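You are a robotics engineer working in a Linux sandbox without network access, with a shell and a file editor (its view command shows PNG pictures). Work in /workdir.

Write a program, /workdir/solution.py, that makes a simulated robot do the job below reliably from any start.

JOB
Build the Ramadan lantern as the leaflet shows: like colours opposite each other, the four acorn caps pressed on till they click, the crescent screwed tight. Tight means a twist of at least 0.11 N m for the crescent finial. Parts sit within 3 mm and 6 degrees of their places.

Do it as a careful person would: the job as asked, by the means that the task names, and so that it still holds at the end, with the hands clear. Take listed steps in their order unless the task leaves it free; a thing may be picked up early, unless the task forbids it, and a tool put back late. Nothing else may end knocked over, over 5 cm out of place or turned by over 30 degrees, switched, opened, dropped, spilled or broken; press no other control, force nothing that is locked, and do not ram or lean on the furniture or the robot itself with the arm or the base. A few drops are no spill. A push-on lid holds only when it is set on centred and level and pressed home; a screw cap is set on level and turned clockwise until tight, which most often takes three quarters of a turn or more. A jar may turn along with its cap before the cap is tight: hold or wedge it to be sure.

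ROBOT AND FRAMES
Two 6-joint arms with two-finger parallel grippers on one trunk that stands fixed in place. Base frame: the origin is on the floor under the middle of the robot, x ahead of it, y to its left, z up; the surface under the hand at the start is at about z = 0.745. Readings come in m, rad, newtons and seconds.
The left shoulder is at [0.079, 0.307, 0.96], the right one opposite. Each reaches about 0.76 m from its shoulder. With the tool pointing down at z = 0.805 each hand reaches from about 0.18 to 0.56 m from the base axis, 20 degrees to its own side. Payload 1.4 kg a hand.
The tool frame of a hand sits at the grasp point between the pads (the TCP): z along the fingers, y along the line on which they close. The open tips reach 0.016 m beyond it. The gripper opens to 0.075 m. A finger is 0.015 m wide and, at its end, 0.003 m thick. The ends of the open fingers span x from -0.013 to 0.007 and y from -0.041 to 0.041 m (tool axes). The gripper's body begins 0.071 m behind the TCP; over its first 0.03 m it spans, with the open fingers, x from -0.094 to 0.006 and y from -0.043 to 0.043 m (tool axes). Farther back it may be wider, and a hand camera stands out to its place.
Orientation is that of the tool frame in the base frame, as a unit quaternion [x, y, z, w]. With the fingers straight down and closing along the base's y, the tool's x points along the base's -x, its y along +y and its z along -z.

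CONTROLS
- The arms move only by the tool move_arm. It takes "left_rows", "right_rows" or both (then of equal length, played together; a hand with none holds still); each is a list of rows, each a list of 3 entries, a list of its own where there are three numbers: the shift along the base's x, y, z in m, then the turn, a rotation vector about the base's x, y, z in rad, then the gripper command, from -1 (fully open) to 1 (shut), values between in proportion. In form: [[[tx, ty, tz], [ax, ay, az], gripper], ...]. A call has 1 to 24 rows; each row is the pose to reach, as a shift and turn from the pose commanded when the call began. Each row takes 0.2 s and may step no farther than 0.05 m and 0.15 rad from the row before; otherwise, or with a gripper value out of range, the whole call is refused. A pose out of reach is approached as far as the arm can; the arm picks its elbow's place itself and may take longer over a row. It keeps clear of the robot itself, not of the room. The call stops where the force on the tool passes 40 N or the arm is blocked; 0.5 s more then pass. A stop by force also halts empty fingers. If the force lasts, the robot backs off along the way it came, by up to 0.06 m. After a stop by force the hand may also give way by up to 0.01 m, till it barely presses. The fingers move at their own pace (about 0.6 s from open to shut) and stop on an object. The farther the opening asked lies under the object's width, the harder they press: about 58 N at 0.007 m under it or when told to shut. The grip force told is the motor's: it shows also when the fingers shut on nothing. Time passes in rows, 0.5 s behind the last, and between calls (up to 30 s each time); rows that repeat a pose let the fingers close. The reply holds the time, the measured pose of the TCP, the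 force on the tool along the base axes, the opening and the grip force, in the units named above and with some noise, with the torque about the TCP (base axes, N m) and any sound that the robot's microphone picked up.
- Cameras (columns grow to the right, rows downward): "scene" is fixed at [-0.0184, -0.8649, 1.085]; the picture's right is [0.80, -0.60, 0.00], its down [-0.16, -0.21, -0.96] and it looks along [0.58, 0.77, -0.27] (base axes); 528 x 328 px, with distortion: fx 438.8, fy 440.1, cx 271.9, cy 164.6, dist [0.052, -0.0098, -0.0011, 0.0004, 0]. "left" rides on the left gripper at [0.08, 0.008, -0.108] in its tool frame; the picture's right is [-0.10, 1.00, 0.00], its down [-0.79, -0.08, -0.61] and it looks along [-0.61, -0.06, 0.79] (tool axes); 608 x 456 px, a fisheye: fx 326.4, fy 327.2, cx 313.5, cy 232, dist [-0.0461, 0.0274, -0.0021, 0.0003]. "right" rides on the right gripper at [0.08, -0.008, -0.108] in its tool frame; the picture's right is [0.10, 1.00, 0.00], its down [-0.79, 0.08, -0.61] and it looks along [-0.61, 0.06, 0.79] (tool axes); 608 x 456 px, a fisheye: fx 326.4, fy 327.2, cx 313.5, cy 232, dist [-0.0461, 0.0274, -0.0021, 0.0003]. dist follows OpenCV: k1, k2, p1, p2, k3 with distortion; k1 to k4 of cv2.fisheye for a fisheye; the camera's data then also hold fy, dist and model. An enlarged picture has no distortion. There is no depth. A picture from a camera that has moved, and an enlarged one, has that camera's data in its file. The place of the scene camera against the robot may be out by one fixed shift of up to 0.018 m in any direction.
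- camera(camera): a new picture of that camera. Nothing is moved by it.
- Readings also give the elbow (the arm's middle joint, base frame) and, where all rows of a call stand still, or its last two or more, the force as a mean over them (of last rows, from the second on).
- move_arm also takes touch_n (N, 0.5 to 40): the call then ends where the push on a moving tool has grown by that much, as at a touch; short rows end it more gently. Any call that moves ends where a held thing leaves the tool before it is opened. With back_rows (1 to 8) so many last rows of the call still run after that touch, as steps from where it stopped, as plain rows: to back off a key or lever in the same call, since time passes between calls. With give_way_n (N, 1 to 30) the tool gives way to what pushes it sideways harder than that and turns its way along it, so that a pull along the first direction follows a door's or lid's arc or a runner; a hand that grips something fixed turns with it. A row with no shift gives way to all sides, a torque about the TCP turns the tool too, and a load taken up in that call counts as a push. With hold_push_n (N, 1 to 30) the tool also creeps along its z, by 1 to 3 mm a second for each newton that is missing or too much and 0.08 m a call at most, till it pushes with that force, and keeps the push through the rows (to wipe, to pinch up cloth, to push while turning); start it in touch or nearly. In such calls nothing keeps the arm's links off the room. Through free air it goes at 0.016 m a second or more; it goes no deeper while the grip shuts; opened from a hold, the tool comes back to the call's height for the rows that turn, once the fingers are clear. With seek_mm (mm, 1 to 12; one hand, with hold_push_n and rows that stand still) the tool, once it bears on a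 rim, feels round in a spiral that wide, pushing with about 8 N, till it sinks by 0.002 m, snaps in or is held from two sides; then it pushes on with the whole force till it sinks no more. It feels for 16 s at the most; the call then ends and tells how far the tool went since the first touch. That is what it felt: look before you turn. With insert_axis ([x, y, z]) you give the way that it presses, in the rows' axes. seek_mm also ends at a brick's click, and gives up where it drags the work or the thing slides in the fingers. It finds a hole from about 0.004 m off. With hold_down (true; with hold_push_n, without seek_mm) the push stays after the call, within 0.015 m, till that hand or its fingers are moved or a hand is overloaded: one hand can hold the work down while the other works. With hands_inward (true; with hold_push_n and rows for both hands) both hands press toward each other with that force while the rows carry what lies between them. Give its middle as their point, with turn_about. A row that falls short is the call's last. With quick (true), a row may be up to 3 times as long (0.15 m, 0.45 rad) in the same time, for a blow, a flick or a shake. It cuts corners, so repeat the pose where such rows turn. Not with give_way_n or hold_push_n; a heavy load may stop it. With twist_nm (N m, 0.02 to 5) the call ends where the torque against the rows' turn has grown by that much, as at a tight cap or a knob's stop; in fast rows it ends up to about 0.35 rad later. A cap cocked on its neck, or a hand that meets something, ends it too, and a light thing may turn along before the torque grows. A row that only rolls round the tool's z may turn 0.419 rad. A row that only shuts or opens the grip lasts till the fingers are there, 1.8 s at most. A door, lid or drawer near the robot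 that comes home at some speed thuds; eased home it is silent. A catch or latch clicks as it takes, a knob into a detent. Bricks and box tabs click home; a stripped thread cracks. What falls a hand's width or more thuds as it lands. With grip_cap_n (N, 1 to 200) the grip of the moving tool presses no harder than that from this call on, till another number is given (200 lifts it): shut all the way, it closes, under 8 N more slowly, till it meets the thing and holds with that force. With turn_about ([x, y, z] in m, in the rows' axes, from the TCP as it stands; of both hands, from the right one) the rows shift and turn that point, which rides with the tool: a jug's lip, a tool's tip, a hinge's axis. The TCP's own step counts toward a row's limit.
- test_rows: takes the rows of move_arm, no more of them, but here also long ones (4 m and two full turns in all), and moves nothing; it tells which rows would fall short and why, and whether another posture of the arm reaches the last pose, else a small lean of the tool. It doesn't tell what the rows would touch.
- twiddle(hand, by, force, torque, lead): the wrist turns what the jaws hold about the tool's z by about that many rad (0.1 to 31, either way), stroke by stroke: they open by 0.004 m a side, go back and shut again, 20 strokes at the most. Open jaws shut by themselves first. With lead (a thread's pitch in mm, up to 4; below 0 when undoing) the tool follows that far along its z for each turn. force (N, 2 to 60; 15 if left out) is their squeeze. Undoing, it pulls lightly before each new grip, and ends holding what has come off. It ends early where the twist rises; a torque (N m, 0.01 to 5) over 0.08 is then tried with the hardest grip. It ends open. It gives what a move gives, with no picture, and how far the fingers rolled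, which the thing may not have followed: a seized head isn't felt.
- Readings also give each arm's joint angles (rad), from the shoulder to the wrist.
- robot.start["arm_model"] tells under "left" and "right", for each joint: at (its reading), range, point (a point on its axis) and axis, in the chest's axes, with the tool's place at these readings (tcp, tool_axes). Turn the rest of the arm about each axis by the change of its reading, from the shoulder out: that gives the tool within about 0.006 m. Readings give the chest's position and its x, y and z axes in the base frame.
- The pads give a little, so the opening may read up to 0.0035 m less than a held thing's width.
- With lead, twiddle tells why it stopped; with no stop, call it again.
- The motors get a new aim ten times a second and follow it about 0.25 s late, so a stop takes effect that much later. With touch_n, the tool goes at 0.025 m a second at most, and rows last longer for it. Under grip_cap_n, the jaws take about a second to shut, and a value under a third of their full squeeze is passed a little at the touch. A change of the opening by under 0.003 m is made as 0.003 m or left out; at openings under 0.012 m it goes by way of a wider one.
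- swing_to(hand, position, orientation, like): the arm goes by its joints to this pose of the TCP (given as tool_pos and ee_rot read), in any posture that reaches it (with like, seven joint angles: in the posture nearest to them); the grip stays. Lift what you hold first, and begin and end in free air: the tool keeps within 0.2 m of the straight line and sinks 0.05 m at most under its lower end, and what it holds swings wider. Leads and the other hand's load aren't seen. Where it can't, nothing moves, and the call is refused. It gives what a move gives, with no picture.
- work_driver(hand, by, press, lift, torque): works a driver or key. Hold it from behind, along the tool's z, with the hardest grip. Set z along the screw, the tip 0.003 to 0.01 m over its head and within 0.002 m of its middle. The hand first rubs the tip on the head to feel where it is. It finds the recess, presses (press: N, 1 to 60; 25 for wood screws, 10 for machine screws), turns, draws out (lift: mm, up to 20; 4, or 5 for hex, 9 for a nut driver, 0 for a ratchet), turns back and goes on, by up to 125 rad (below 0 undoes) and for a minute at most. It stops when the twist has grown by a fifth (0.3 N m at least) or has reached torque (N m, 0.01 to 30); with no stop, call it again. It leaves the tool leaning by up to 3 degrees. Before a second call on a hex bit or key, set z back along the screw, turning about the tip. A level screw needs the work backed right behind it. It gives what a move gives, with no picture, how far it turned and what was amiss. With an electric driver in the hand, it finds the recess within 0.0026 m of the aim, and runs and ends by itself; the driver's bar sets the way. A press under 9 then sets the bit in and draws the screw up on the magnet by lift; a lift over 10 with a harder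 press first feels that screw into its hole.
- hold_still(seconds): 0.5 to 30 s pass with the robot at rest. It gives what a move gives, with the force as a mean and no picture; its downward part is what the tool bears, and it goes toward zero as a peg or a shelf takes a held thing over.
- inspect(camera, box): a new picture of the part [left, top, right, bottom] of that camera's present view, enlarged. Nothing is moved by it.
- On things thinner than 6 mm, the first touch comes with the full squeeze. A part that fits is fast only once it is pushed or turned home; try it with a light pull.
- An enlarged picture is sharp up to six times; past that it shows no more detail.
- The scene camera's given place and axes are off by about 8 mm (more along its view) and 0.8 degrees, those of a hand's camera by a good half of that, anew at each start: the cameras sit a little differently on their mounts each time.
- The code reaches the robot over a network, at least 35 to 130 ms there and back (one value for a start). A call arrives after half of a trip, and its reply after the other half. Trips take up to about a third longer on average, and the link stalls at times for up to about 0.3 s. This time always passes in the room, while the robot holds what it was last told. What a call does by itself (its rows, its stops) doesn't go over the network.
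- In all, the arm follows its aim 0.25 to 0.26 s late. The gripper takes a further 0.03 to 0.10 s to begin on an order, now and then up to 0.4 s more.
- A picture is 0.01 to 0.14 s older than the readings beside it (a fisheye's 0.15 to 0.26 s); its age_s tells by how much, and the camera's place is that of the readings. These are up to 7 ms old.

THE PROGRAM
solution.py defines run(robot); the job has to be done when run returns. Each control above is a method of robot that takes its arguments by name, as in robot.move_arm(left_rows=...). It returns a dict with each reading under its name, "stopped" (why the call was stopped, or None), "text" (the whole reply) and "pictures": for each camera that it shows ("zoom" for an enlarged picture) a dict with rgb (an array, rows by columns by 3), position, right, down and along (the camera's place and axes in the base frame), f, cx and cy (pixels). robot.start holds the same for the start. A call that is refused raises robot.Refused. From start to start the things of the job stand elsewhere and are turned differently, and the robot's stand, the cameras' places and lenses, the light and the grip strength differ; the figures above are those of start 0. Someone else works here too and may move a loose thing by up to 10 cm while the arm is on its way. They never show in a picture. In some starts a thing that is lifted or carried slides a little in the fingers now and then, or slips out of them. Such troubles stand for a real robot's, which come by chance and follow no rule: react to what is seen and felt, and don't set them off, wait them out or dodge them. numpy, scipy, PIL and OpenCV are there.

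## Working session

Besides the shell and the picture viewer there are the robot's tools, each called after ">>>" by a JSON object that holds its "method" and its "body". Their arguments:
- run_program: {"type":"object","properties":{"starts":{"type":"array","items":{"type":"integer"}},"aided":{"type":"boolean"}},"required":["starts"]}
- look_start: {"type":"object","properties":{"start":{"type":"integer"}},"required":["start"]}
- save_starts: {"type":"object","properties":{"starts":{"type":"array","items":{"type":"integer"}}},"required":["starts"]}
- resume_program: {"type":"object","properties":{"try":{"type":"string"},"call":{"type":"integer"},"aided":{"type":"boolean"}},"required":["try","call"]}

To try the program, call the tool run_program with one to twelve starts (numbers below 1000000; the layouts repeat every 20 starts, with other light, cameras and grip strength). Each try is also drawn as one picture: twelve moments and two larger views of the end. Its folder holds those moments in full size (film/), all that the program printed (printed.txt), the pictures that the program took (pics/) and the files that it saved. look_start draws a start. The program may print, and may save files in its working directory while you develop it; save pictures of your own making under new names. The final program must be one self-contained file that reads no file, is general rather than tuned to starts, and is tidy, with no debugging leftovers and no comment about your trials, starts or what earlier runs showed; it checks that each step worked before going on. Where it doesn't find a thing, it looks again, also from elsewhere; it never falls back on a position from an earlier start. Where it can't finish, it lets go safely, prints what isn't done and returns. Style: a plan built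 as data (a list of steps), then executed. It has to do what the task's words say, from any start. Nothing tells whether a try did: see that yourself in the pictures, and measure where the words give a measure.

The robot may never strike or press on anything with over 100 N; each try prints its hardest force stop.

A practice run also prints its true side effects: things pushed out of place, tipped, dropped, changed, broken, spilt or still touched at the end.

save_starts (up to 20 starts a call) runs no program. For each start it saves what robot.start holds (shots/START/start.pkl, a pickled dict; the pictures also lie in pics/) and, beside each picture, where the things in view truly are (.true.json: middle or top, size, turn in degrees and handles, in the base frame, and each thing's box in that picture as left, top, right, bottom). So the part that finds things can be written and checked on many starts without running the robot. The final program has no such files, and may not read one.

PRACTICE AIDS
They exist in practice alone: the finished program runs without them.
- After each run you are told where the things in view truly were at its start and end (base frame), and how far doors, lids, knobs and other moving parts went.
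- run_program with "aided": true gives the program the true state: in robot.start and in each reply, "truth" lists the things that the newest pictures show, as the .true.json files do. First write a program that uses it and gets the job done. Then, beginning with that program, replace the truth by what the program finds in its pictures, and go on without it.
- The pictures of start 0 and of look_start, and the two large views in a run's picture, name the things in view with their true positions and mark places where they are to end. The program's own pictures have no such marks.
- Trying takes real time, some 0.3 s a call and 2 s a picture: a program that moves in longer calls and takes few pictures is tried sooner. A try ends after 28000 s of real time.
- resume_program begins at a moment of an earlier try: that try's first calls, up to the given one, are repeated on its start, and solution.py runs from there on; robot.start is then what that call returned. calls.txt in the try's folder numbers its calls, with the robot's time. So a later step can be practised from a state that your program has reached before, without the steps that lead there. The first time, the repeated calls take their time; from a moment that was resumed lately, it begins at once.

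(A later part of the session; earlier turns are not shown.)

```bash
cd /workdir && cat src/30_vision* src/40_arm* src/50_calib*
```

```text
# ---------------------------------------------------------------------------- pictures

WOOD, GREY, BRASS, RED, GREEN, PALE, UNSEEN = range(7)
USUAL_WOOD = np.array([4.42, 0.38, 0.47])


def camera_pose(shot):
    pose = shift(*shot["position"])
    pose[:3, :3] = Rotation.from_matrix(np.array([shot["right"], shot["down"], shot["along"]]).T).as_matrix()
    return pose


class Picture:
    """One picture of a hand camera, with the state of its arm."""

    def __init__(self, shot, model, joints, strain, gap, wood=USUAL_WOOD):
        self.shot, self.joints, self.strain, self.wood = shot, joints, strain, wood
        self.rgb = np.asarray(shot["rgb"])
        self.gripper = gripper_shape(gap, camera=False)
        self.place(model)

    def place(self, model):
        self.tool = model.tool(self.joints, self.strain)
        self.camera = self.tool @ model.mount

    @cached_property
    def features(self):
        """Log brightness, redness and yellowness, which the strength of the light leaves alone."""
        logs = np.log(cv2.GaussianBlur(self.rgb.astype(np.float32), (0, 0), 0.8) + 12)
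        return np.dstack([logs.mean(2), 1.5 * (logs[..., 0] - logs[..., 1]), 1.5 * (logs[..., 1] - logs[..., 2])])

    def measure_wood(self):
        woodlike = (np.abs(self.features - USUAL_WOOD) < (0.8, 0.22, 0.27)).all(2)
        if woodlike.sum() > 10000:
            self.wood = np.median(self.features[woodlike], axis=0)
        return self.wood

    @cached_property
    def materials(self):
        """Labels each pixel by its colour, which is judged against that of the table's wood."""
        light, red, yellow = np.moveaxis(self.features - self.wood, 2, 0)
        hue, warmth = red - yellow, red + yellow
        tests = {RED: hue > 0.24, GREEN: (hue < -0.25) & (red < -0.45), BRASS: (hue < -0.25) & (yellow > -0.1),
                 UNSEEN: (light < -0.75) | (warmth > 0.35), PALE: (red < -0.17) & (light + 0.8 * warmth > -0.22),
                 GREY: warmth < -0.45}
        return np.select(list(tests.values()), list(tests), WOOD).astype(np.uint8)

    def project(self, points):
        """Pixels of world points; far outside the picture for points that are not in front of the lens."""
        local = apply(inverse(self.camera), points)
        across, depth = local[..., :2], local[..., 2]
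        if self.shot.get("model") == "fisheye":
            radius = np.linalg.norm(across, axis=-1) + 1e-12
            angle = np.arctan2(radius, depth).clip(max=1.5)
            scale = angle * np.polyval([*self.shot["dist"][3::-1], 1], angle ** 2) / radius
        else:
            scale = 1 / np.maximum(depth, 1e-4)
        focal = self.shot["f"], self.shot.get("fy", self.shot["f"])
        return across * scale[..., None] * focal + (self.shot["cx"], self.shot["cy"])

    def contains(self, pixels, margin=3):
        return ((pixels > margin) & (pixels < np.array(self.rgb.shape[1::-1]) - 1 - margin)).all(-1)

    def edges(self, shape, pose, others=()):
        """The shape's visible edge points: in the world, in pixels, their outward normals there, and outline flags."""
        eye = self.camera[:3, 3]
        rows = shape.edges(apply(inverse(pose), eye))
        points = apply(pose, rows[:, :3])
        pixels = self.project(points)
        seen = self.contains(pixels)
        for other, place in [(self.gripper, self.tool), *others]:
            local = inverse(place)
            seen[seen] = ~other.hides(apply(local, points[seen]), apply(local, eye))
        rows, points, pixels = rows[seen], points[seen], pixels[seen]
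        along, outward = [self.project(points + 1e-4 * rows[:, i:i + 3] @ pose[:3, :3].T) - pixels for i in (3, 6)]
        normals = unit(along[:, ::-1] * [1, -1])
        normals *= np.where((normals * outward).sum(1) < 0, -1, 1)[:, None]
        return points, pixels, normals, rows[:, 9] > 0

    def slopes(self, points, normals, pivot):
        """How far each edge point moves along its normal (pixels) as the thing is nudged about the pivot."""
        pixels = self.project(points)
        by_shift = np.stack([((self.project(points + 1e-5 * axis) - pixels) * normals).sum(1) for axis in np.eye(3)], 1) / 1e-5
        return np.c_[by_shift, np.cross(points - pivot, by_shift)]

    def contrasts(self, pixels, normals, reach):
        """The steps of the features along each normal, from -reach to reach pixels."""
        line = pixels[:, None] + np.arange(-reach - 1, reach + 2)[:, None] * normals[:, None]
        total = 0
        for aside in range(-2, 3):
            grid = (line + aside * normals[:, None, ::-1] * [1, -1]).astype(np.float32)
            total = total + cv2.remap(self.features, grid, None, cv2.INTER_LINEAR, borderMode=cv2.BORDER_REPLICATE)
        return (total[:, 2:] - total[:, :-2]) / 10

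    def plausible(self, pixels, normals, reach, outline, colour):
        """How well the colours on either side suit an edge of the thing, from -reach to reach pixels."""
        line = (pixels[:, None] + np.arange(-reach - 4, reach + 5)[:, None] * normals[:, None]).astype(np.float32)
        share = ndimage.uniform_filter1d(cv2.remap((self.materials == colour).astype(np.float32), line, None, cv2.INTER_LINEAR), 5)
        inside, outside = share[:, :-8], share[:, 8:]
        return np.where(outline[:, None], (0.35 + 0.65 * inside) * (1 - 0.35 * outside), 0.35 + 0.325 * (inside + outside))


@dataclass
class Fit:
    """A shape's pose as fitted to a picture; quality is about the share of its edges that were found."""
    pose: np.ndarray
    quality: float = 0.0
    covariance: np.ndarray = field(default_factory=lambda: np.eye(6))
    count: int = 0
    surprise: float = 0.0

    def merit(self):
        return self.quality - 0.002 * self.surprise ** 2


def spread(across, up, tip, yaw):
    """The square root of a pose's covariance, from millimetres and degrees."""
    return np.diag([across * MM, across * MM, up * MM, tip * DEG, tip * DEG, yaw * DEG])


def spread_about(frame, pose, millimetres, degrees):
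    """The same for a pose that may be off by shifts along, and turns about, the axes of another frame."""
    axes, lever = frame[:3, :3], pose[:3, 3] - frame[:3, 3]
    root = np.block([[axes, np.cross(axes.T, lever).T], [np.zeros((3, 3)), axes]])
    return root * np.r_[np.array(millimetres) * MM, np.array(degrees) * DEG]


def edge_peaks(contrasts):
    """Places and weights of the candidate edges along each search line."""
    strength = np.linalg.norm(contrasts, axis=2)
    before, middle, after = strength[:, :-2], strength[:, 1:-1], strength[:, 2:]
    peak = np.where((middle > before) & (middle >= after), middle, 0)
    reach = peak.shape[1] // 2
    places = np.arange(-reach, reach + 1) + (peak > 0) * 0.5 * (before - after) / np.minimum(before - 2 * middle + after, -1e-9)
    return places, peak ** 2 / (peak ** 2 + 0.03 ** 2) * peak / (peak.max(1, keepdims=True) + 1e-9)


def search_edges(weights, slopes, offset, scale, random):
    """The change of pose, in units of its spread, that lays most of the edges on edges of the picture."""
    reach = weights.shape[1] // 2
    guesses = np.vstack([np.zeros(6), random.normal(size=(3000, 6)) * scale])
    blur = max(1.5, scale * np.sqrt((slopes ** 2).sum(1).mean()) / 4)
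    keep = random.permutation(len(slopes))[:400]
    weights, slopes = weights[keep], slopes[keep]
    while True:
        table = ndimage.gaussian_filter1d(ndimage.maximum_filter1d(weights, int(blur) | 1, axis=1), blur / 2, axis=1)
        table -= table.mean(1, keepdims=True)
        table[:, [0, -1]] = 0
        columns = (np.rint(guesses @ slopes.T) + reach).clip(0, 2 * reach).astype(int)
        scores = table[np.arange(len(table)), columns].mean(1) - 0.002 * ((guesses + offset) ** 2).sum(1)
        best = guesses[np.argsort(-scores)[:60]]
        if blur <= 1.5:
            return best[0]
        blur = max(1.5, 0.7 * blur)
        root = np.linalg.cholesky(np.linalg.inv(1.5 * slopes.T @ slopes / len(slopes) / blur ** 2 + np.eye(6) / (0.4 * scale) ** 2))
        guesses = np.vstack([best, np.repeat(best, 25, 0) + random.normal(size=(1500, 6)) @ root.T])


def fit_once(picture, shape, pose, guess, root, others, colour, scales, random):
    """Searches from one starting pose, over so many spreads in each round."""
    for scale in scales:
        points, pixels, normals, outline = picture.edges(shape, pose, others)
        if len(points) < 12:
            return Fit(guess, covariance=root @ root.T)
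        raw = picture.slopes(points, normals, pose[:3, 3])
        slopes = raw @ root
        offset = np.linalg.solve(root, difference(pose, guess))
        reach = int(np.clip(3 * scale * np.sqrt((slopes ** 2).sum(1).mean()), 6, 90))
        places, weights = edge_peaks(picture.contrasts(pixels, normals, reach + 1))
        change = np.zeros(6)
        if scale:
            suited = 1 if colour is None else picture.plausible(pixels, normals, reach, outline, colour)
            change = search_edges(weights * suited, slopes, offset, scale, random)
        for width in (3, 2.5, 2, 2, 1.5, 1.5) if scale else (2, 1.5, 1.5, 1.2, 1.2):
            misses = places - (slopes @ change)[:, None]
            votes = weights * np.exp(-0.5 * (misses / width) ** 2)
            support = votes.sum(1)
            trust = support / (support + 0.15) * min(0.25, 12 / len(points) ** 0.75)
            miss = (votes * misses).sum(1) / (support + 1e-9)
            normal = (slopes.T * trust) @ slopes + np.eye(6)
            change = change + np.linalg.solve(normal, slopes.T @ (trust * miss) - change - offset)
        pose = nudged(pose, root @ change)
    return Fit(pose, support.mean(), root @ np.linalg.inv(normal) @ root.T, len(points), np.linalg.norm(change + offset))


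def fit_shape(picture, shape, guess, root, others=(), colour=None, tries=3):
    """Fits the shape's edges to the picture; root is the square root of the guess's covariance."""
    random = np.random.default_rng(0)
    starts = [guess] + [nudged(guess, root @ random.normal(size=6) * 0.7) for _ in range(tries - 1)]
    best = max((fit_once(picture, shape, start, guess, root, others, colour, (1, 0.25, 0, 0), random) for start in starts),
               key=Fit.merit)
    again = [fit_once(picture, shape, best.pose, guess, root, others, None, (scale, 0, 0), random) for scale in (0.5, 0.2)]
    return max([best] + again, key=Fit.merit)
# ---------------------------------------------------------------------------- arms

FRICTION_BAND = np.array([6, 17, -12, 10, 11, 9]) * 1e-3
USUAL_LAG = np.array([0, 0.3, 3, -2, 0, 0]) * 1e-3
ROWS_PER_CALL = 24
UP, NO_PUSH = np.array([0.0, 0.0, 1.0]), np.zeros(3)


class Arm:
    """One arm with its camera. It is commanded by joint angles and steered by true poses of the tool."""

    def __init__(self, robot, name):
        self.robot, self.name = robot, name
        self.side = 1 if name == "right" else -1
        self.shoulder = shift(SHOULDER_X, -self.side * SHOULDER_Y, SHOULDER_Z)
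        self.note(robot.start)
        self.lens = robot.start["pictures"][name]
        self.model = ArmModel(self.shoulder, inverse(self.nominal(self.joints)) @ camera_pose(self.lens))
        self.goal = self.command = self.joints
        self.command_known = False
        self.gap = FULL_GAP
        self.lag = USUAL_LAG
        self.push = NO_PUSH
        self.weight, self.weight_at = 0.0, np.zeros(3)
        self.wood = USUAL_WOOD
        self.heard = ""

    def nominal(self, joints):
        """The tool pose as the robot itself reckons it."""
        return self.shoulder @ joint_frames(joints)[-1]

    def note(self, reply):
        """Keeps a reply's readings; the tool's position makes the rounded joint angles finer."""
        q = reply[f"{self.name}_joint angles"]
        joints = np.array([self.side * q[0], q[1], q[3], q[4], self.side * (q[5] - np.pi / 2), self.side * q[6]])
        places = self.nominal(joints + np.vstack([np.zeros(6), 1e-5 * np.eye(6)]))[:, :3, 3]
        slopes = (places[1:] - places[0]).T / 1e-5
        miss = reply[f"{self.name}_tool_pos"] - places[0]
        self.joints = joints + slopes.T @ np.linalg.solve(slopes @ slopes.T + 0.1 * np.eye(3), miss)
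        self.width = reply[f"{self.name}_grip_width"]
        self.reply = reply

    @property
    def tool(self):
        return self.model.tool(self.joints, self.command - self.joints)

    @property
    def aim(self):
        """The pose at which the tool is meant to be."""
        return self.model.tool(self.goal)

    def take_command(self):
        """Makes the robot's commanded pose a known one, at the arm's present posture. Needs free air."""
        pose = self.nominal(self.joints)
        try:
            reply = self.robot.swing_to(hand=self.name, position=pose[:3, 3].tolist(),
                                        orientation=Rotation.from_matrix(pose[:3, :3]).as_quat().tolist())
        except self.robot.Refused:
            return
        self.goal = self.command = self.joints
        self.command_known = not reply["stopped"]
        self.note(reply)

    def play(self, commands, **options):
        """Sends joint commands, one a row. Returns why the robot stopped, or None."""
        grip = float(np.clip(1 - 2 * self.gap / FULL_GAP, -1, 1))
        for first in range(0, len(commands), ROWS_PER_CALL):
            batch = np.array(commands[first:first + ROWS_PER_CALL])
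            changes = difference(self.nominal(batch), self.nominal(self.command))
            rows = [[change[:3].tolist(), change[3:].tolist(), grip] for change in changes]
            self.note(self.robot.move_arm(**{f"{self.name}_rows": rows}, **options))
            self.heard += self.reply["text"]
            short = "out of reach" in self.reply["text"]
            stop = self.reply["stopped"] or ("it fell short" if short and np.abs(batch[-1] - self.joints).max() > 0.04 else None)
            self.command_known &= not (stop or short)
            self.command = batch[-1]
            if stop:
                self.goal = self.command = self.joints
                return stop
        return None

    def follow(self, postures, push=NO_PUSH, swing=0.0):
        """Goes through the postures, a row each, bearing the load and pushing with a force."""
        lead = strain_for(postures, self.weight * UP, self.weight_at) + strain_for(postures, push, np.zeros(3))
        self.goal = postures[-1]
        stop = self.play(postures + lead + swing - self.lag)
        if stop:
            raise Trouble(f"the {self.name} arm was stopped: {stop}")

    def travel(self, postures, speed=1.0):
        """A brisk move through free air, in rows as long as is allowed, easing in and out."""
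        corners = np.vstack([self.goal, postures])
        fine = np.vstack([corners[:1]] + [np.linspace(a, b, 13)[1:] for a, b in zip(corners, corners[1:])])
        poses = self.nominal(fine)
        steps = difference(poses[1:], poses[:-1])
        effort = np.maximum(np.linalg.norm(steps[:, :3], axis=1) / 0.044, np.linalg.norm(steps[:, 3:], axis=1) / 0.13)
        done = np.r_[0, np.cumsum(effort / speed + 1e-9)]
        shares = np.r_[0.5, np.ones(max(0, int(np.ceil(done[-1] - 1.2)))), 0.5, 0.2]
        marks = np.cumsum(shares) / shares.sum() * done[-1]
        self.follow(np.stack([np.interp(marks, done, fine[:, j]) for j in range(6)], 1))

    def shake_through(self, poses, rest=0, push=None):
        """Follows the poses, a row each, and stays on the last for some rows more. The push changes gradually.

        The commands swing to and fro across the joints' friction, so that no joint sticks short of its goal.
        """
        postures = self.model.joints(np.concatenate([poses, np.repeat(poses[-1:], rest + 1, 0)]))
        if joint_room(postures).min() < -0.01:
            raise Trouble(f"a pose is out of the {self.name} arm's reach")
        swing = np.r_[np.full(len(poses), 1.25), np.linspace(1.3, 0.6, rest), 0]
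        swing = np.outer(swing * (-1) ** np.arange(len(swing))[::-1], FRICTION_BAND)
        swing += 0.5 * np.abs(FRICTION_BAND) * np.tanh(np.diff(postures, axis=0, prepend=[self.goal]) / 0.003)
        before, self.push = self.push, self.push if push is None else push
        ramp = (np.arange(1, len(swing) + 1) / max(1, np.linalg.norm(self.push - before) / 1.5)).clip(max=1)
        self.follow(postures, before + np.outer(ramp, self.push - before), swing)

    def glide(self, goal, step=5 * MM, rest=7, push=NO_PUSH):
        """An exact move on a straight line."""
        change = difference(goal, self.aim)
        count = max(np.linalg.norm(change[:3]) / step, np.linalg.norm(change[3:]) / min(0.08, 8 * step),
                    np.linalg.norm(push - self.push) / 1.5 - rest)
        self.shake_through(between(self.aim, goal, int(count) + 1), rest, push)

    def settle(self, goal, within=1.0 * MM, step=8 * MM):
        """Brings the tool to a pose in free air, and learns how far the joints rest from their commands."""
        for _ in range(3):
            self.glide(goal, step, rest=8)
            late = self.joints - self.goal
            self.lag = self.lag + 0.15 * late + 0.6 * (late - late.clip(-0.006, 0.006))
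            if np.linalg.norm(difference(self.tool, goal)[:3] * [1, 1, 0.5]) < within:
                return

    def relax(self):
        """Takes all push off the tool, where it stands."""
        self.goal, self.push = self.joints, NO_PUSH
        self.play(np.linspace(self.command, self.joints, int(np.abs(self.joints - self.command).max() / 0.03) + 2)[1:])

    def set_gap(self, gap, rows=1):
        self.gap = float(np.clip(gap, 0, FULL_GAP))
        self.play([self.command] * rows)

    def look(self, points=None):
        """A picture; given world points, an enlarged one of the part of the view that holds them."""
        if points is None:
            shot = self.robot.camera(camera=self.name)["pictures"][self.name]
        else:
            pixels = Picture(self.lens, self.model, self.joints, 0.0, self.gap).project(points)
            size = np.array(self.lens["rgb"].shape[1::-1])
            low, high = pixels.min(0).clip(0, size), pixels.max(0).clip(0, size)
            half = np.clip((high - low).max() / 2, 60, 200)
            centre = ((low + high) / 2).clip(half, size - half)
            box = np.r_[centre - half, centre + half].astype(int).tolist()
            shot = self.robot.inspect(camera=self.name, box=box)["pictures"]["zoom"]
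        joints = solve_joints(inverse(self.shoulder) @ camera_pose(shot) @ inverse(self.model.nominal_mount))
        picture = Picture(shot, self.model, joints, self.command - joints, self.width, self.wood)
        if points is None:
            self.wood = picture.measure_wood()
        return picture

    def viewpoint(self, target, distance, heading, tilt, lean=0.0, above=10 * DEG):
        """Tool pose(s) that show the target at that distance and that angle above the middle of the picture."""
        frame = tool_frame(heading, tilt, lean)
        sight = self.model.mount @ turn(X, above) @ shift(z=distance)
        return shift(*target) @ frame @ shift(*-np.moveaxis(sight[..., :3, 3], -1, 0))

    def bearing(self, point):
        """The direction from the shoulder to a point."""
        return np.arctan2(point[1] - self.shoulder[1, 3], point[0] - self.shoulder[0, 3])
# ---------------------------------------------------------------------------- calibration

VIEW_NOISE = spread(0.25, 0.25, 0.08, 0.08) ** 2


class Calibration:
    """Works out an arm's errors from many sightings of the lantern's base, which stands still and level."""

    def __init__(self, arm, base):
        self.arm, self.base = arm, base
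        self.values = np.zeros(36)
        self.covariance = np.eye(36)
        self.sightings = []

    def model(self, values):
        return self.arm.model.with_errors(ArmModel.USUAL + ArmModel.SPREAD * values.reshape(6, 6))

    def misses(self, joints, strains, seen):
        """How far from its place the model puts the base in each view, and how that changes with the errors."""
        rows = []
        for values in self.values + np.vstack([np.zeros(36), 1e-3 * np.eye(36)]):
            model = self.model(values)
            rows.append(difference(model.tool(joints, strains) @ model.mount @ seen, self.base))
        return rows[0], np.stack([(row - rows[0]) / 1e-3 for row in rows[1:]], -1)

    def doubts(self, joints):
        """Covariances of the base's pose as it will appear from these postures."""
        seen = inverse(self.arm.model.tool(joints) @ self.arm.model.mount) @ self.base
        slopes = self.misses(joints, 0.0, seen)[1]
        return slopes @ self.covariance @ np.swapaxes(slopes, 1, 2) + VIEW_NOISE

    def add(self, picture, fit):
        """Takes in one more sighting and returns how many of all agree with the new model."""
        weight = np.linalg.cholesky(np.linalg.inv(4 * fit.covariance + VIEW_NOISE)).T
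        self.sightings.append((picture.joints, picture.strain, inverse(picture.camera) @ fit.pose, weight))
        joints, strains, seen, weights = map(np.array, zip(*self.sightings))
        for attempt in range(4):
            misses, slopes = self.misses(joints, strains, seen)
            misses, slopes = (weights @ misses[..., None])[..., 0], weights @ slopes
            squares = (misses ** 2).sum(1)
            trust = np.sqrt(1 / (1 + (attempt > 0) * squares / 30))
            misses, slopes = (misses * trust[:, None]).ravel(), (slopes * trust[:, None, None]).reshape(-1, 36)
            self.covariance = np.linalg.inv(slopes.T @ slopes + np.eye(36))
            self.values = self.values - self.covariance @ (slopes.T @ misses + self.values)
        self.arm.model = self.model(self.values)
        return int((squares < 30).sum())
```

```bash
cd /workdir && cat src/55_survey* src/57_kinds* src/60_room*
```

```text
# ---------------------------------------------------------------------------- finding things

AREA_LOW, AREA_SIZE = np.array([0.12, -0.78]), np.array([0.72, 1.56])
TRAY_FLOOR = 5 * MM


@dataclass
class Table:
    """The table's near and side edges, and its trays as (pose, half sizes)."""
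    near: float = 0.2
    right: float = -0.45
    left: float = 0.45
    trays: list = field(default_factory=list)

    def holds(self, points, margin=0.0):
        x, y = points[..., 0], points[..., 1]
        return (x > self.near + margin) & (y > self.right + margin) & (y < self.left - margin)

    def floor(self, points, margin=0.0):
        """The height of what lies under the points."""
        on_tray = np.zeros(points.shape[:-1], bool)
        for pose, half in self.trays:
            on_tray |= (np.abs((points[..., :2] - pose[:2, 3]) @ pose[:2, :2]) < half + margin).all(-1)
        return TABLE_Z + TRAY_FLOOR * on_tray


class Survey:
    """Finds things by their colour and bulk in wide pictures taken from several places."""

    def __init__(self, pictures, table=None):
        self.pictures, self.table = pictures, Table()
        self.labels = [picture.materials.copy() for picture in pictures]
        for picture, labels in zip(pictures, self.labels):
            self.blank(picture, labels, picture.gripper, picture.tool, 9)
        self.table = table or self.map_table()
        if self.table:
            self.blank_room()

    @staticmethod
    def blank(picture, labels, shape, pose, margin):
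        for _, corners in shape.blocks:
            corners = apply(pose, corners[::1 + len(corners) // 50])
            pixels = picture.project(((corners[:, None] + corners) / 2).reshape(-1, 3))
            hull = cv2.convexHull(pixels.round().astype(np.int32))
            cv2.fillConvexPoly(labels, hull, UNSEEN)
            cv2.polylines(labels, [hull], True, UNSEEN, 2 * margin + 1)

    def blank_room(self):
        corners = np.c_[rectangle(self.table.near, 1.2, self.table.right, self.table.left), np.full(4, TABLE_Z)]
        border = np.vstack([np.linspace(a, b, 40) for a, b in zip(corners, np.roll(corners, -1, 0))])
        for picture, labels in zip(self.pictures, self.labels):
            top = cv2.fillPoly(np.zeros_like(labels), [picture.project(border).round().astype(np.int32)], 1)
            labels[top == 0] = UNSEEN

    def explain(self, shape, pose):
        """Leaves a thing that is known out of what follows."""
        for picture, labels in zip(self.pictures, self.labels):
            self.blank(picture, labels, shape, pose, 2)

    def votes(self, height, cell, colours, contrary):
        """For each cell of a grid at that height over the floor: how many views show the colours, and how many the contrary."""
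        coarse = np.round(AREA_SIZE / cell / 4).astype(int)
        places = AREA_LOW + (np.moveaxis(np.indices(coarse), 0, -1) + 0.5) * 4 * cell
        points = np.dstack([places, self.table.floor(places) + height])
        size = tuple(4 * coarse[::-1])
        code = np.zeros((UNSEEN + 1, 2), np.float32)
        code[colours, 0] = code[contrary, 1] = 1
        total = 0
        for picture, labels in zip(self.pictures, self.labels):
            pixels = cv2.resize(picture.project(points).astype(np.float32), size)
            nearness = (0.7 - np.linalg.norm(points - picture.camera[:3, 3], axis=2)) / 0.25
            weight = cv2.resize(nearness.clip(0, 1).astype(np.float32), size)
            total = total + cv2.remap(code[labels], pixels, None, cv2.INTER_LINEAR) * weight[..., None]
        return total[..., 0], total[..., 1]

    def map_table(self):
        """The table with its trays; None if too little of it is in view."""
        cell = 3 * MM
        wood, grey = self.votes(2 * MM, cell, [WOOD], [GREY])
        regions, count = ndimage.label(ndimage.binary_opening(wood > grey + 0.05, iterations=2))
        sizes = np.bincount(regions.ravel(), minlength=2)[1:] * cell ** 2
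        if sizes.max() < 0.08:
            return None
        top = cv2.fillConvexPoly(np.zeros(wood.shape, np.uint8),
                                 cv2.convexHull(np.argwhere(regions == sizes.argmax() + 1)[:, ::-1].astype(np.int32)), 1)
        near = int(np.percentile(top[:, top.any(0)].argmax(0), 50))
        band = top[near + 15:near + 120]
        right, left = np.median(band.argmax(1)), band.shape[1] - np.median(band[:, ::-1].argmax(1))
        table = Table(AREA_LOW[0] + near * cell, AREA_LOW[1] + right * cell, AREA_LOW[1] + left * cell)
        regions, count = ndimage.label(ndimage.binary_opening((grey > wood) & ndimage.binary_erosion(top, iterations=6), iterations=3))
        for index in range(1, count + 1):
            cells = np.argwhere(regions == index).astype(np.float32)
            centre, size, angle = cv2.minAreaRect(cells)
            if len(cells) * cell ** 2 > 0.03 and len(cells) > 0.6 * size[0] * size[1]:
                pose = shift(*(AREA_LOW + (np.array(centre) + 0.5) * cell), TABLE_Z) @ turn(Z, angle * DEG)
                table.trays.append((pose, np.array(size) * cell / 2))
        return table

    def find(self, kind, count, least=0.22):
        """The likeliest places of a kind of thing, best first, as (score, pose). Its first resting pose is the usual one."""
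        found = []
        for rest in kind.rests if count > 0 else ():
            heights, inside, outside = stencil(kind.shape, rest)
            reach = np.linalg.norm(inside[:, :2], axis=1).max()
            cell = 2 * MM if reach < 0.05 else 3 * MM if reach < 0.1 else 6 * MM
            votes = [self.votes(height, cell, [kind.colour], [WOOD, GREY]) for height in heights]
            pad = int(np.linalg.norm(outside[:, :2], axis=1).max() / cell + reach / cell) + 2
            filled = np.pad([(yes - no) / (yes + no + 0.7) for yes, no in votes], ((0, 0), (pad, pad), (pad, pad)))
            hollow = np.linalg.norm(inside[:, :2], axis=1).min()
            near = ndimage.maximum_filter(filled[np.bincount(inside[:, 2].astype(int)).argmax()], 2 * int(hollow / cell) + 1)
            cells = np.argwhere(near[pad:-pad, pad:-pad] > 0.1)
            cells = cells[self.table.holds(AREA_LOW + cells * cell)] + pad
            if not len(cells):
                continue
            period = kind.period if rest[2, 2] > 0.99 else 2 * np.pi
            yaws = np.arange(0, period, min(1.5 * cell / reach, 0.2)) if period else [0.0]
            flat, centres = filled.ravel(), np.ravel_multi_index((0, *cells.T), filled.shape)
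            points = np.vstack([inside, outside])
            signs = np.r_[np.full(len(inside), 1 / len(inside)), np.full(len(outside), -0.4 / len(outside))]
            scores = np.zeros((len(yaws), len(cells)))
            for row, yaw in enumerate(yaws):
                steps = np.rint(points[:, :2] @ turn(Z, yaw)[:2, :2].T / cell).astype(int)
                offsets = (points[:, 2].astype(int) * filled.shape[1] + steps[:, 0]) * filled.shape[2] + steps[:, 1]
                scores[row] = flat[centres[:, None] + offsets] @ signs
            best = scores.max(0)
            for index in np.argsort(-best)[:400]:
                place = AREA_LOW + (cells[index] - pad + 0.5) * cell
                pose = shift(*place, self.table.floor(place)) @ turn(Z, yaws[scores[:, index].argmax()]) @ rest
                found.append((best[index] - 0.15 * (rest is not kind.rests[0]), pose))
        chosen = []
        for score, pose in sorted(found, key=lambda entry: -entry[0]):
            if score > least and len(chosen) < count and all(
                    np.linalg.norm(kind.middle(pose) - kind.middle(other)) > kind.spacing for _, other in chosen):
                chosen.append((score, pose))
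        return chosen


def stencil(shape, rest):
    """Some levels through a resting shape, with points (x, y, level's number) on its surface and points beside it."""
    random = np.random.default_rng(0)
    skin = apply(rest, random.permutation(shape.skin))
    heights = np.unique((np.percentile(skin[:, 2], [7, 25, 45, 65, 88]) / (3 * MM)).round().clip(0.5)) * 3 * MM
    gaps = np.abs(skin[:, 2:] - heights)
    inside = np.c_[skin[:, :2], gaps.argmin(1)][gaps.min(1) < 3 * MM][:120]
    margin = 3 * MM + 0.01 * np.ptp(skin, axis=0).max()
    beside = random.uniform(skin[:, :2].min(0) - 4 * margin, skin[:, :2].max(0) + 4 * margin, (8000, 2))
    levels = random.integers(len(heights), size=len(beside))
    local = apply(inverse(rest), np.c_[beside, heights[levels]])
    distance = shape.distance(local)
    over = shape.hides(local, apply(inverse(rest), np.array([0, 0, -10.0])))
    return heights, inside, np.c_[beside, levels][(distance > margin) & (distance < 3 * margin) & ~over][:80]
# ---------------------------------------------------------------------------- the parts

@dataclass(eq=False)
class Grip:
    """The tool's pose in a part's frame, with the part's width there and how far out on the pads it lies."""
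    pose: np.ndarray
    width: float
    pad: float
    cost: float = 0.0

    @property
    def opening(self):
        return min(FULL_GAP, max(self.width + 13 * MM, 18 * MM))

    @cached_property
    def fingers(self):
        return fingers_shape(self.opening)


def grips(contact, width, pad, tilts, best=0, across=0, cost=0.0):
    """Grips on one point of a part, from several tilts; the fingers close along its y, turned by `across`."""
    return [Grip(shift(*np.array(contact) * MM) @ tool_frame(across * DEG, tilt * DEG) @ shift(z=-pad * MM),
                 width * MM, pad * MM, cost + abs(tilt - best) / 100) for tilt in tilts]


@dataclass(eq=False)
class Kind:
    """A kind of thing. It looks the same after a turn by period about its z (0: after any turn)."""
    name: str
    colour: int
    shape: Shape
    period: float
    count: int
    spacing: float
    rests: list
    grips: list = field(default_factory=list)
    weight: float = 0.0
    reversible: bool = False

    @cached_property
    def centre(self):
        return (self.shape.corners.min(0) + self.shape.corners.max(0)) / 2

    def middle(self, pose):
        return apply(pose, self.centre)

    def alike(self, pose):
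        """The poses in which the thing fills the same room. Among those of a round one are the level ones."""
        if not self.period:
            pose = pose @ turn(Z, np.arctan2(pose[2, 1], pose[2, 0]))
        poses = pose @ turn(Z, np.arange(0, 2 * np.pi - 0.01, self.period or 15 * DEG))
        if self.reversible:
            poses = np.concatenate([poses, poses @ shift(*2 * self.centre) @ turn(X, np.pi)])
        return poses


def resting(shape, orientation):
    """The pose in which a shape, turned so, lies on the plane z = 0 around the origin."""
    corners = apply(orientation, shape.corners)
    low, high = corners.min(0), corners.max(0)
    return shift(-(low[0] + high[0]) / 2, -(low[1] + high[1]) / 2, -low[2]) @ orientation


def part(name, colour, shape, period, count, spacing, orientations, all_grips, weight, reversible=False):
    rests = [resting(shape, each) for each in orientations]
    return Kind(name, colour, shape, period * DEG, count, spacing * MM, rests, all_grips, weight, reversible)


UPRIGHT, LYING = np.eye(4), turn(X, 90 * DEG)
LEAFLET = Kind("leaflet", PALE, leaflet_shape(), 2 * np.pi, 1, 0.2, [UPRIGHT])
BASE = Kind("base", BRASS, base_shape(), np.pi / 2, 1, 0.1, [UPRIGHT],
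            [grip for across in range(0, 360, 45) for grip in grips((ROD_OFFSET, ROD_OFFSET, 75), 4.8, 2, (0, 15, 30), across=across)])
HOLDER = part("candle holder", BRASS, holder_shape(), 0, 1, 30, [UPRIGHT],
              grips((0, 0, 14.5), 40, 11.5, range(-30, 46, 5)), 0.7)
CANDLE = part("candle", PALE, candle_shape(), 0, 1, 25, [UPRIGHT, LYING],
              grips((0, 0, 37), 30, 8, range(-30, 71, 10)), 0.35)
PILLAR = part("pillar", BRASS, pillar_shape(), 90, 4, 16, [UPRIGHT, LYING],
              grips((0, 0, 82), 15.6, 4, range(-20, 51, 10)) + grips((0, 0, 82), 15.6, 12, (65, 75, 85)), 1.4, reversible=True)
PANE_GRIPS = grips((0, 0, 76), 3, 5, range(-30, 41, 10))
RED_PANE = part("red pane", RED, pane_shape(), 180, 2, 40, [UPRIGHT, LYING], PANE_GRIPS, 0.3, reversible=True)
GREEN_PANE = part("green pane", GREEN, RED_PANE.shape, 180, 2, 40, [UPRIGHT, LYING], PANE_GRIPS, 0.3, reversible=True)
TOP = part("top plate", BRASS, top_shape(), 90, 1, 80, [UPRIGHT],
           grips((0, 0, 11.5), 55.8, 10.5, range(-20, 41, 10)), 0.8)
CAP = part("acorn cap", BRASS, cap_shape(), 0, 4, 13, [LYING, UPRIGHT],
           grips((0, 0, 9), 14.9, 12, range(60, 131, 5), best=70) + grips((0, 0, 9), 14.9, 12, range(-130, -49, 10), best=-55, cost=0.5)
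           + grips((0, 0, 9), 14.9, 10, (0, 15, 30)), 0.1)
DOME = part("dome", BRASS, dome_shape(), 90, 1, 40, [UPRIGHT],
            grips((0, 0, 10), 58, 10, range(-20, 41, 10)), 0.8)
CRESCENT = part("crescent", BRASS, crescent_shape(), 180, 1, 25, [turn(X, 100 * DEG)],
                grips((0, 0, 6), 16.9, 12, range(80, 141, 5), best=90, across=90)
                + grips((0, 0, 6), 16.9, 12, range(-130, -59, 5), best=-65, across=90, cost=0.3), 0.2)
LARGEST_FIRST = (TOP, DOME, RED_PANE, GREEN_PANE, PILLAR, HOLDER, CANDLE, CRESCENT, CAP)
# ---------------------------------------------------------------------------- keeping clear

FAR = 30 * MM
WRIST_RADIUS = 48 * MM
ARM_STAND = Shape().slab(ring(70, 12), -70, 50).slab(rectangle(-60, 85, -300, 300), -220, -65)


class Obstacles:
    """What a moving hand has to keep clear of: the table top, the room beside the table, and the given bodies."""

    def __init__(self, table, bodies):
        self.table = table
        self.clouds = [apply(pose, shape.skin) for shape, pose in bodies]
        self.lows = np.array([cloud.min(0) for cloud in self.clouds]).reshape(-1, 3)
        self.highs = np.array([cloud.max(0) for cloud in self.clouds]).reshape(-1, 3)

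    def within(self, low, high):
        near = np.flatnonzero(((self.highs > low) & (self.lows < high)).all(1))
        points = np.vstack([np.zeros((0, 3))] + [self.clouds[index] for index in near])
        return points[((points > low) & (points < high)).all(1)]

    def headroom(self, body, tool):
        corners = apply(tool, body.corners)
        return (corners[:, 2] - self.table.floor(corners)).min()

    def clearance(self, body, tool):
        """The least distance, up to FAR, of a body in the tool's frame from all but the table top."""
        corners = apply(tool, body.corners)
        least = min(FAR, self.table.left + 0.015 - corners[:, 1].max(), corners[:, 1].min() - self.table.right + 0.015)
        points = apply(inverse(tool), self.within(corners.min(0) - FAR, corners.max(0) + FAR))
        for planes, ends in body.blocks if len(points) else ():
            near = points[((points > ends.min(0) - least) & (points < ends.max(0) + least)).all(1)]
            if len(near):
                least = min(least, (near @ planes[:, :3].T + planes[:, 3]).max(1).min())
        return least

    def arm_clearance(self, arm, joints):
        """The same for the wrist and the forearm."""
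        elbow, pitch, wrist = (arm.model.stand @ np.array(joint_frames(joints + arm.model.errors[0])[2:5]))[:, :3, 3]
        centres = np.array([wrist, pitch, 0.7 * pitch + 0.3 * elbow])
        least = min(FAR + WRIST_RADIUS, self.table.left + 0.015 - centres[:, 1].max(), centres[:, 1].min() - self.table.right + 0.015)
        points = self.within(centres.min(0) - FAR - WRIST_RADIUS, centres.max(0) + FAR + WRIST_RADIUS)
        if len(points):
            least = min(least, np.linalg.norm(points[:, None] - centres, axis=2).min())
        return least - WRIST_RADIUS

    def room(self, arm, body, joints):
        """The least distance of the whole hand and forearm from anything."""
        tool = arm.model.stand @ joint_frames(joints + arm.model.errors[0])[-1]
        return min(self.clearance(body, tool), self.headroom(body, tool), self.arm_clearance(arm, joints))


def rise(arm, joints, height):
    """Postures that lift the tool by that height, drawing it back where the arm would not reach."""
    tool = arm.model.tool(joints)
    inward = unit(arm.shoulder[:2, 3] - tool[:2, 3])
    heights = np.arange(0.02, height + 0.001, 0.02)
    backs = np.arange(0, 0.2, 0.01)[:, None]
    postures = arm.model.joints(shift(backs * inward[0], backs * inward[1], heights) @ tool) if len(heights) else np.zeros((1, 0, 6))
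    first = (postures[..., 2] > min(0.65, joints[2])).argmax(0)
    return np.vstack([joints, postures[first, np.arange(len(heights))].clip(JOINT_LOW + 0.02, JOINT_HIGH - 0.02)])


def find_way(arm, body, goal, obstacles):
    """Postures that lead to the goal posture, over or round whatever is in between; None if there is no way."""
    ups, downs = rise(arm, arm.goal, 0.22), rise(arm, goal, 0.22)
    ends = [obstacles.room(arm, body, joints) for joints in (arm.goal, goal)]
    random = np.random.default_rng(0)
    heights = sorted(itertools.product((0, 2, 4, 6, 8, 11), repeat=2), key=sum)
    for trial in range(len(heights) + 400):
        up, down = heights[trial] if trial < len(heights) else random.integers(0, 8, 2)
        via = np.zeros((0, 6))
        if trial >= len(heights):
            via = (ups[up] + downs[down]) / 2 + random.normal(size=(1, 6)) * min(0.6, trial / 400)
        way = np.vstack([ups[:up + 1], via.clip(JOINT_LOW + 0.1, JOINT_HIGH - 0.1), downs[down::-1]])
        if not joint_room(way[1:]).min() > -0.01:
            continue
        lengths = np.r_[0, np.cumsum(np.linalg.norm(np.diff(way, axis=0) * [0.45, 0.45, 0.35, 0.25, 0.2, 0.12], axis=1))]
        marks = np.linspace(0, lengths[-1], int(lengths[-1] / 0.015) + 2)
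        samples = np.stack([np.interp(marks, lengths, way[:, j]) for j in range(6)], 1)
        growth = 0.1 if trial < len(heights) else 0.05
        needed = np.minimum(np.minimum(ends[0] + growth * marks, ends[1] + growth * marks[::-1]) - 4 * MM, 24 * MM)
        if all(obstacles.room(arm, body, samples[i]) > needed[i] for i in random.permutation(len(marks))):
            return way[1:]
    return None


@dataclass(eq=False)
class Hold:
    """One way to have a part in the hand at a place."""
    cost: float
    arm: Arm
    grip: Grip
    pose: np.ndarray

    @property
    def tool(self):
        return self.pose @ self.grip.pose


def lifts(height):
    """Moves that raise a pose by up to that height."""
    return shift(z=np.linspace(0, height, int(height / 0.022) + 2))


def best_hold(arm, grip, poses, moves, obstacles, slack=0.0):
    """The easiest hold on a part in any of these poses that allows all the moves; None if there is none."""
    tools = moves[:, None] @ poses @ grip.pose
    postures = solve_joints(inverse(arm.model.stand) @ tools) - arm.model.errors[0]
    rooms = joint_room(postures).min(0) + 15 * slack
    costs = 0.05 / rooms.clip(0.01) + 0.2 * postures[0, :, 4] ** 2 + 3 * np.abs(tools[0, :, 2, 1])
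    best = None
    for index in sorted(np.flatnonzero((rooms > 0.06) & (tools[0, :, 2, 2] < 0.3)), key=costs.__getitem__):
        if best and costs[index] + 0.3 > best.cost:
            break
        fingers = palm = FAR
        for tool, joints in zip(tools[:, index], postures[:, index]):
            fingers = min(fingers, obstacles.headroom(grip.fingers, tool) * 3 + 2 * MM + slack)
            palm = min(palm, obstacles.headroom(PALM, tool))
            if fingers > 0.7 * MM and palm > 4 * MM:
                fingers = min(fingers, obstacles.clearance(grip.fingers, tool) + slack)
                palm = min(palm, obstacles.clearance(PALM, tool) + slack, obstacles.arm_clearance(arm, joints) + slack)
            if fingers < 0.7 * MM or palm < 4 * MM:
                break
        else:
            cost = costs[index] + 1.5 * MM / fingers + 7 * MM / palm
            if not best or cost < best.cost:
                best = Hold(cost, arm, grip, poses[index])
    return best


def best_pair(takes, gives):
    """The cheapest two holds with the same arm and grip, as (cost, take, give)."""
    pairs = [(take.cost + give.cost + take.grip.cost, take, give) for take in takes for give in gives
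             if take.arm is give.arm and take.grip is give.grip]
    return min(pairs, key=lambda pair: pair[0], default=(np.inf, None, None))
```

```bash
cd /workdir && cat src/70_bench*
```

```text
# ---------------------------------------------------------------------------- the workplace

SURVEY_VIEWS = ((0.27, 0.34, 0, 0, 0), (0.40, 0.35, 0, 10, 0), (0.46, 0.33, 70, 0, -15),
                (0.45, 0.16, 20, 15, 0), (0.36, 0.02, 45, 12, 0), (0.30, 0.16, -35, 5, 0))
SURVEY_HEIGHT = 1.0
PARKING = (0.23, 0.34, 0, 0, 0)
NARROW_GAP = 16 * MM
OPEN_HAND = gripper_shape(FULL_GAP)
KEEP_OUT = Shape().slab(ring(330, 12), 0, 135)
GOOD_FIT = 0.45
ARM_DRIFT = spread(1.0, 0.5, 0.2, 0.4) ** 2


class Lost(Trouble):
    """A thing is not where it was thought to be."""


@dataclass(eq=False)
class Thing:
    kind: Kind
    pose: np.ndarray

    @property
    def middle(self):
        return self.kind.middle(self.pose)


def high_pose(arm, x, out, inward, tilt, lean):
    """A pose high over the table, mirrored for the arm: out is toward its own side, inward the heading away from it."""
    return shift(x, -arm.side * out, SURVEY_HEIGHT) @ tool_frame(arm.side * inward * DEG, tilt * DEG, arm.side * lean * DEG)


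def levelled(pose, height):
    return shift(*pose[:2, 3], height) @ turn(Z, yaw_of(pose))


def likeliest(picture, shape, guess, roots, others=(), colour=None):
    """Fits a shape that is most likely near the guess (the first spread), but may be farther off (the second)."""
    near = fit_shape(picture, shape, guess, roots[0], others, colour, 1)
    far = fit_shape(picture, shape, guess, roots[1], others, colour)
    return far if far.quality > near.quality + 0.05 else near


def about(point, rotation):
    """The move(s) that rotate about a point."""
    return shift(*point) @ rotation @ shift(*-point)


def surroundings(shape, pose, margin):
    """Points that span a placed shape with a margin around it."""
    corners = shape.corners[::1 + len(shape.corners) // 400]
    return (apply(pose, corners)[:, None] + margin * np.vstack([np.eye(3), -np.eye(3)])).reshape(-1, 3)


class Bench:
    """The robot's arms and what they know of the table."""

    def __init__(self, robot):
        self.arms = [Arm(robot, "right"), Arm(robot, "left")]
        self.table = Table()
        self.lantern = None      # the pose of the base
        self.built = []          # the parts in the lantern, with poses in its frame
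        self.loose = []
        self.fixtures = []
        self.held = None         # the part in the hand, with its pose in the tool's frame
        self.active = None       # the arm that is not parked
        self.random = np.random.default_rng(0)

    # what is where

    def assembly(self):
        """The lantern as far as it is built, as a kind of thing."""
        shape = Shape().add(BASE.shape)
        for thing in self.built:
            shape.add(thing.kind.shape, thing.pose)
        return replace(BASE, shape=shape)

    def bodies(self, without=()):
        """The shapes and poses of all things on the table."""
        bodies = [(thing.kind.shape, thing.pose) for thing in self.loose if thing not in without]
        if self.lantern is not None and BASE not in without:
            bodies += [(BASE.shape, self.lantern)]
            bodies += [(thing.kind.shape, self.lantern @ thing.pose) for thing in self.built if thing not in without]
        return bodies

    def obstacles(self, arm, without=()):
        other = self.arms[arm is self.arms[0]]
        robot = [(OPEN_HAND, high_pose(other, *PARKING))]
        robot += [(ARM_STAND, shift(*each.model.stand[:3, 3])) for each in self.arms]
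        return Obstacles(self.table, self.bodies(without) + self.fixtures + robot)

    def hand(self, arm):
        """The shape of the hand with what it holds."""
        if self.held and arm is self.active:
            return gripper_shape(arm.width).add(self.held.kind.shape, self.held.pose)
        return gripper_shape(max(arm.gap, arm.width))

    def nearest_arm(self, point):
        return min(self.arms, key=lambda arm: np.linalg.norm(point[:2] - arm.model.stand[:2, 3]))

    @contextmanager
    def keeping_high(self, pose):
        """Keeps the hands above whatever may stand around a place."""
        self.fixtures.append((KEEP_OUT, pose))
        try:
            yield
        finally:
            self.fixtures.pop()

    # getting about

    def go(self, arm, pose, gap=None):
        """Takes the tool to a pose through free air; the other arm gets out of the way first."""
        if self.active not in (None, arm):
            self.park(self.active)
        self.active = arm
        if gap is not None:
            arm.gap = gap
        goal = arm.model.joints(pose)
        way = find_way(arm, self.hand(arm), goal, self.obstacles(arm)) if joint_room(goal) > 0 else None
        if way is None:
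            raise Trouble(f"there is no free way for the {arm.name} hand")
        arm.travel(way)
        if not arm.command_known:
            arm.take_command()

    def park(self, arm):
        self.go(arm, high_pose(arm, *PARKING))
        self.active = None

    def viewpoints(self, arm, target, distances, tilts, count, margin=25 * MM):
        """Postures, picked at random, from which the arm can look at the target."""
        draw = lambda low, high: self.random.uniform(low, high, 3000)
        poses = arm.viewpoint(target, draw(*distances), arm.bearing(target) + draw(-110, 110) * DEG,
                              draw(*tilts) * DEG, draw(-30, 30) * DEG, draw(10, 22) * DEG)
        obstacles, hand = self.obstacles(arm), self.hand(arm)
        postures = arm.model.joints(poses[arm.model.room(poses) > 0.1])
        free = (joints for joints in postures if abs(joints[4]) < 1.0 and obstacles.room(arm, hand, joints) > margin)
        return np.array(list(itertools.islice(free, count))).reshape(-1, 6)

    # looking round

    def overview(self, arm, scatter=0.0):
        """Wide pictures of the arm's half of the table."""
        pictures = []
        for view in SURVEY_VIEWS:
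            pose = high_pose(arm, *view + scatter * self.random.uniform(-1, 1, 5) * (0.025, 0.025, 25, 8, 8))
            if arm.model.room(pose) > 0.02 and self.obstacles(arm).clearance(OPEN_HAND, pose) > 15 * MM:
                self.go(arm, pose, NARROW_GAP)
                pictures.append(arm.look())
        return pictures

    def tray_views(self, arm):
        """Wide pictures of the trays on the arm's side, from places far apart."""
        pictures = []
        for pose, _ in self.table.trays:
            if arm is self.nearest_arm(pose[:3, 3]):
                with self.keeping_high(pose):
                    tools = arm.model.tool(self.viewpoints(arm, pose[:3, 3], (0.27, 0.33), (-20, 30), 60))
                    eyes = (tools @ arm.model.mount)[:, :3, 3]
                    gaps = np.linalg.norm(eyes - eyes[:1], axis=1)
                    for _ in range(min(4, len(tools))):
                        best = gaps.argmax()
                        gaps = np.minimum(gaps if pictures else np.inf, np.linalg.norm(eyes - eyes[best], axis=1))
                        self.go(arm, tools[best], NARROW_GAP)
                        pictures.append(arm.look())
        return pictures

    def map_table(self, pictures):
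        """Finds the table, its trays, the leaflet and the base."""
        survey = Survey(pictures)
        if survey.table is None:
            raise Trouble("the table is not in view")
        self.table = survey.table
        self.fixtures = [(tray_shape(*half / MM), pose) for pose, half in self.table.trays]
        self.fixtures += [(LEAFLET.shape, pose) for _, pose in survey.find(LEAFLET, 1)]
        self.find_lantern(survey)
        return survey

    def find_lantern(self, survey):
        for shape, pose in self.fixtures:
            if shape is LEAFLET.shape:
                survey.explain(LEAFLET_PROP, pose)
        assembly = self.assembly()
        found = survey.find(assembly, 1)
        if not found:
            raise Lost("the base is not in view")
        pose = levelled(found[0][1], TABLE_Z)
        if self.lantern is None:
            self.lantern = pose
        change = difference(pose, self.lantern)
        change[5] = wrapped(change[5], BASE.period)
        if np.linalg.norm(change[:2]) > 12 * MM or abs(change[5]) > 10 * DEG:
            self.lantern = nudged(self.lantern, change)
        survey.explain(assembly.shape, self.lantern)

    def take_stock(self, survey):
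        """Finds the parts that are not in the lantern yet."""
        self.loose = []
        for kind in LARGEST_FIRST:
            for _, pose in survey.find(kind, kind.count - sum(thing.kind is kind for thing in self.built)):
                survey.explain(kind.shape, pose)
                self.loose.append(Thing(kind, pose))

    def look_round(self):
        """Finds all things anew, from other places than before."""
        arms = sorted(self.arms, key=lambda arm: arm is not self.active)
        survey = Survey([picture for arm in arms for picture in self.overview(arm, 1.0) + self.tray_views(arm)], self.table)
        self.find_lantern(survey)
        self.take_stock(survey)

    def calibrate(self, arm):
        """Looks at the base from many sides, until the arm's errors are known."""
        arm.gap = FULL_GAP
        calibration = Calibration(arm, self.lantern)
        postures = self.viewpoints(arm, self.lantern[:3, 3] + [0, 0, 0.03], (0.22, 0.34), (-25, 55), 120)
        agreeing = 0
        for _ in range(min(18, len(postures))):
            doubts = calibration.doubts(postures)
            best = np.argmax(np.linalg.slogdet(doubts)[1] - np.abs(postures - arm.joints).max(1))
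            self.go(arm, arm.model.tool(postures[best]))
            postures = np.delete(postures, best, 0)
            picture = arm.look(surroundings(BASE.shape, self.lantern, 15 * MM))
            fit = fit_shape(picture, BASE.shape, self.lantern, np.linalg.cholesky(doubts[best] + 4 * VIEW_NOISE))
            if fit.quality > 0.55:
                agreeing = calibration.add(picture, fit)
            if agreeing >= 10:
                break
        if agreeing < 8:
            raise Trouble(f"the {arm.name} arm's views of the base do not agree")

    def square_up(self):
        """Moves the frame of the map, which the first sight of the base has set, to lie square to the shoulders."""
        right, left = (arm.model.stand[:2, 3] for arm in self.arms)
        move = shift(SHOULDER_X) @ turn(Z, np.arctan2(*(left - right))) @ shift(*-(left + right) / 2)
        self.lantern = move @ self.lantern
        for arm in self.arms:
            errors = arm.model.errors.copy()
            errors[4] = difference(move @ arm.model.stand, arm.shoulder)
            arm.model = arm.model.with_errors(errors)

    def get_bearings(self):
        for arm in self.arms:
            arm.take_command()
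        self.park(self.arms[1])
        pictures = {arm: self.overview(arm) for arm in self.arms}
        self.map_table(sum(pictures.values(), []))
        for arm in self.arms[::-1]:
            pictures[arm] += self.tray_views(arm)
            with self.keeping_high(self.lantern):
                self.calibrate(arm)
        self.square_up()
        for arm in self.arms:
            for picture in pictures[arm]:
                picture.place(arm.model)
        self.take_stock(self.map_table(sum(pictures.values(), [])))
        self.fixtures += [(RACK, thing.pose) for thing in self.loose if thing.kind.shape is RED_PANE.shape]

    # looking closely

    def examine(self, arm, kind, pose, others):
        """Goes where the thing shows well and fits it there; the pose need only be rough."""
        middle, size = kind.middle(pose), np.ptp(kind.shape.corners, axis=0).max()
        if self.active not in (None, arm):
            self.park(self.active)
        postures = self.viewpoints(arm, middle, (0.18 + 0.4 * size, 0.21 + 0.6 * size), (-15, 35), 12)
        if not len(postures):
            raise Trouble(f"there is no place to look at the {kind.name} from")
        shown = np.array([len(Picture(arm.lens, arm.model, joints, 0.0, arm.gap).edges(kind.shape, pose, others)[0])
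                          for joints in postures])
        self.go(arm, arm.model.tool(postures[np.argmax(shown / (shown.max() + 1) - 0.1 * np.abs(postures - arm.joints).max(1))]))
        picture = arm.look(surroundings(kind.shape, pose, 14 * MM))
        upright = pose[2, 2] > 0.9
        span = kind.period if upright else 2 * np.pi
        yaws = wrapped(np.arange(0, max(span, 0.01), 30 * DEG), span or 1)
        fits = []
        for guess in about(middle, turn(Z, yaws)) @ pose:
            root = spread_about(shift(*middle), guess, (6, 6, 0.7 if upright else 1.5), (0.4, 0.4, 12) if upright else (7, 7, 12))
            fits.append(fit_shape(picture, kind.shape, guess, root, others, kind.colour, 4 if len(yaws) < 4 else 1))
        fit = max(fits, key=Fit.merit)
        if fit.quality < GOOD_FIT:
            raise Lost(f"the {kind.name} is not where it was")
        return fit

    def sight_lantern(self, arm, focus=None):
        """The lantern's pose as the arm's camera sees it now; focus is the world points to enlarge."""
        shape = self.assembly().shape
        picture = arm.look(surroundings(shape, self.lantern, 3 * MM) if focus is None else focus)
        others = self.bodies(without=[BASE])
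        if self.held:
            others.append((self.held.kind.shape, picture.tool @ self.held.pose))
        fit = likeliest(picture, shape, self.lantern, (spread(1.2, 0.4, 0.15, 0.6), spread(5, 0.7, 0.2, 3)), others)
        if fit.quality < GOOD_FIT:
            raise Lost("the lantern is not where it was")
        self.lantern = levelled(fit.pose, TABLE_Z)
        return fit.pose, picture
```

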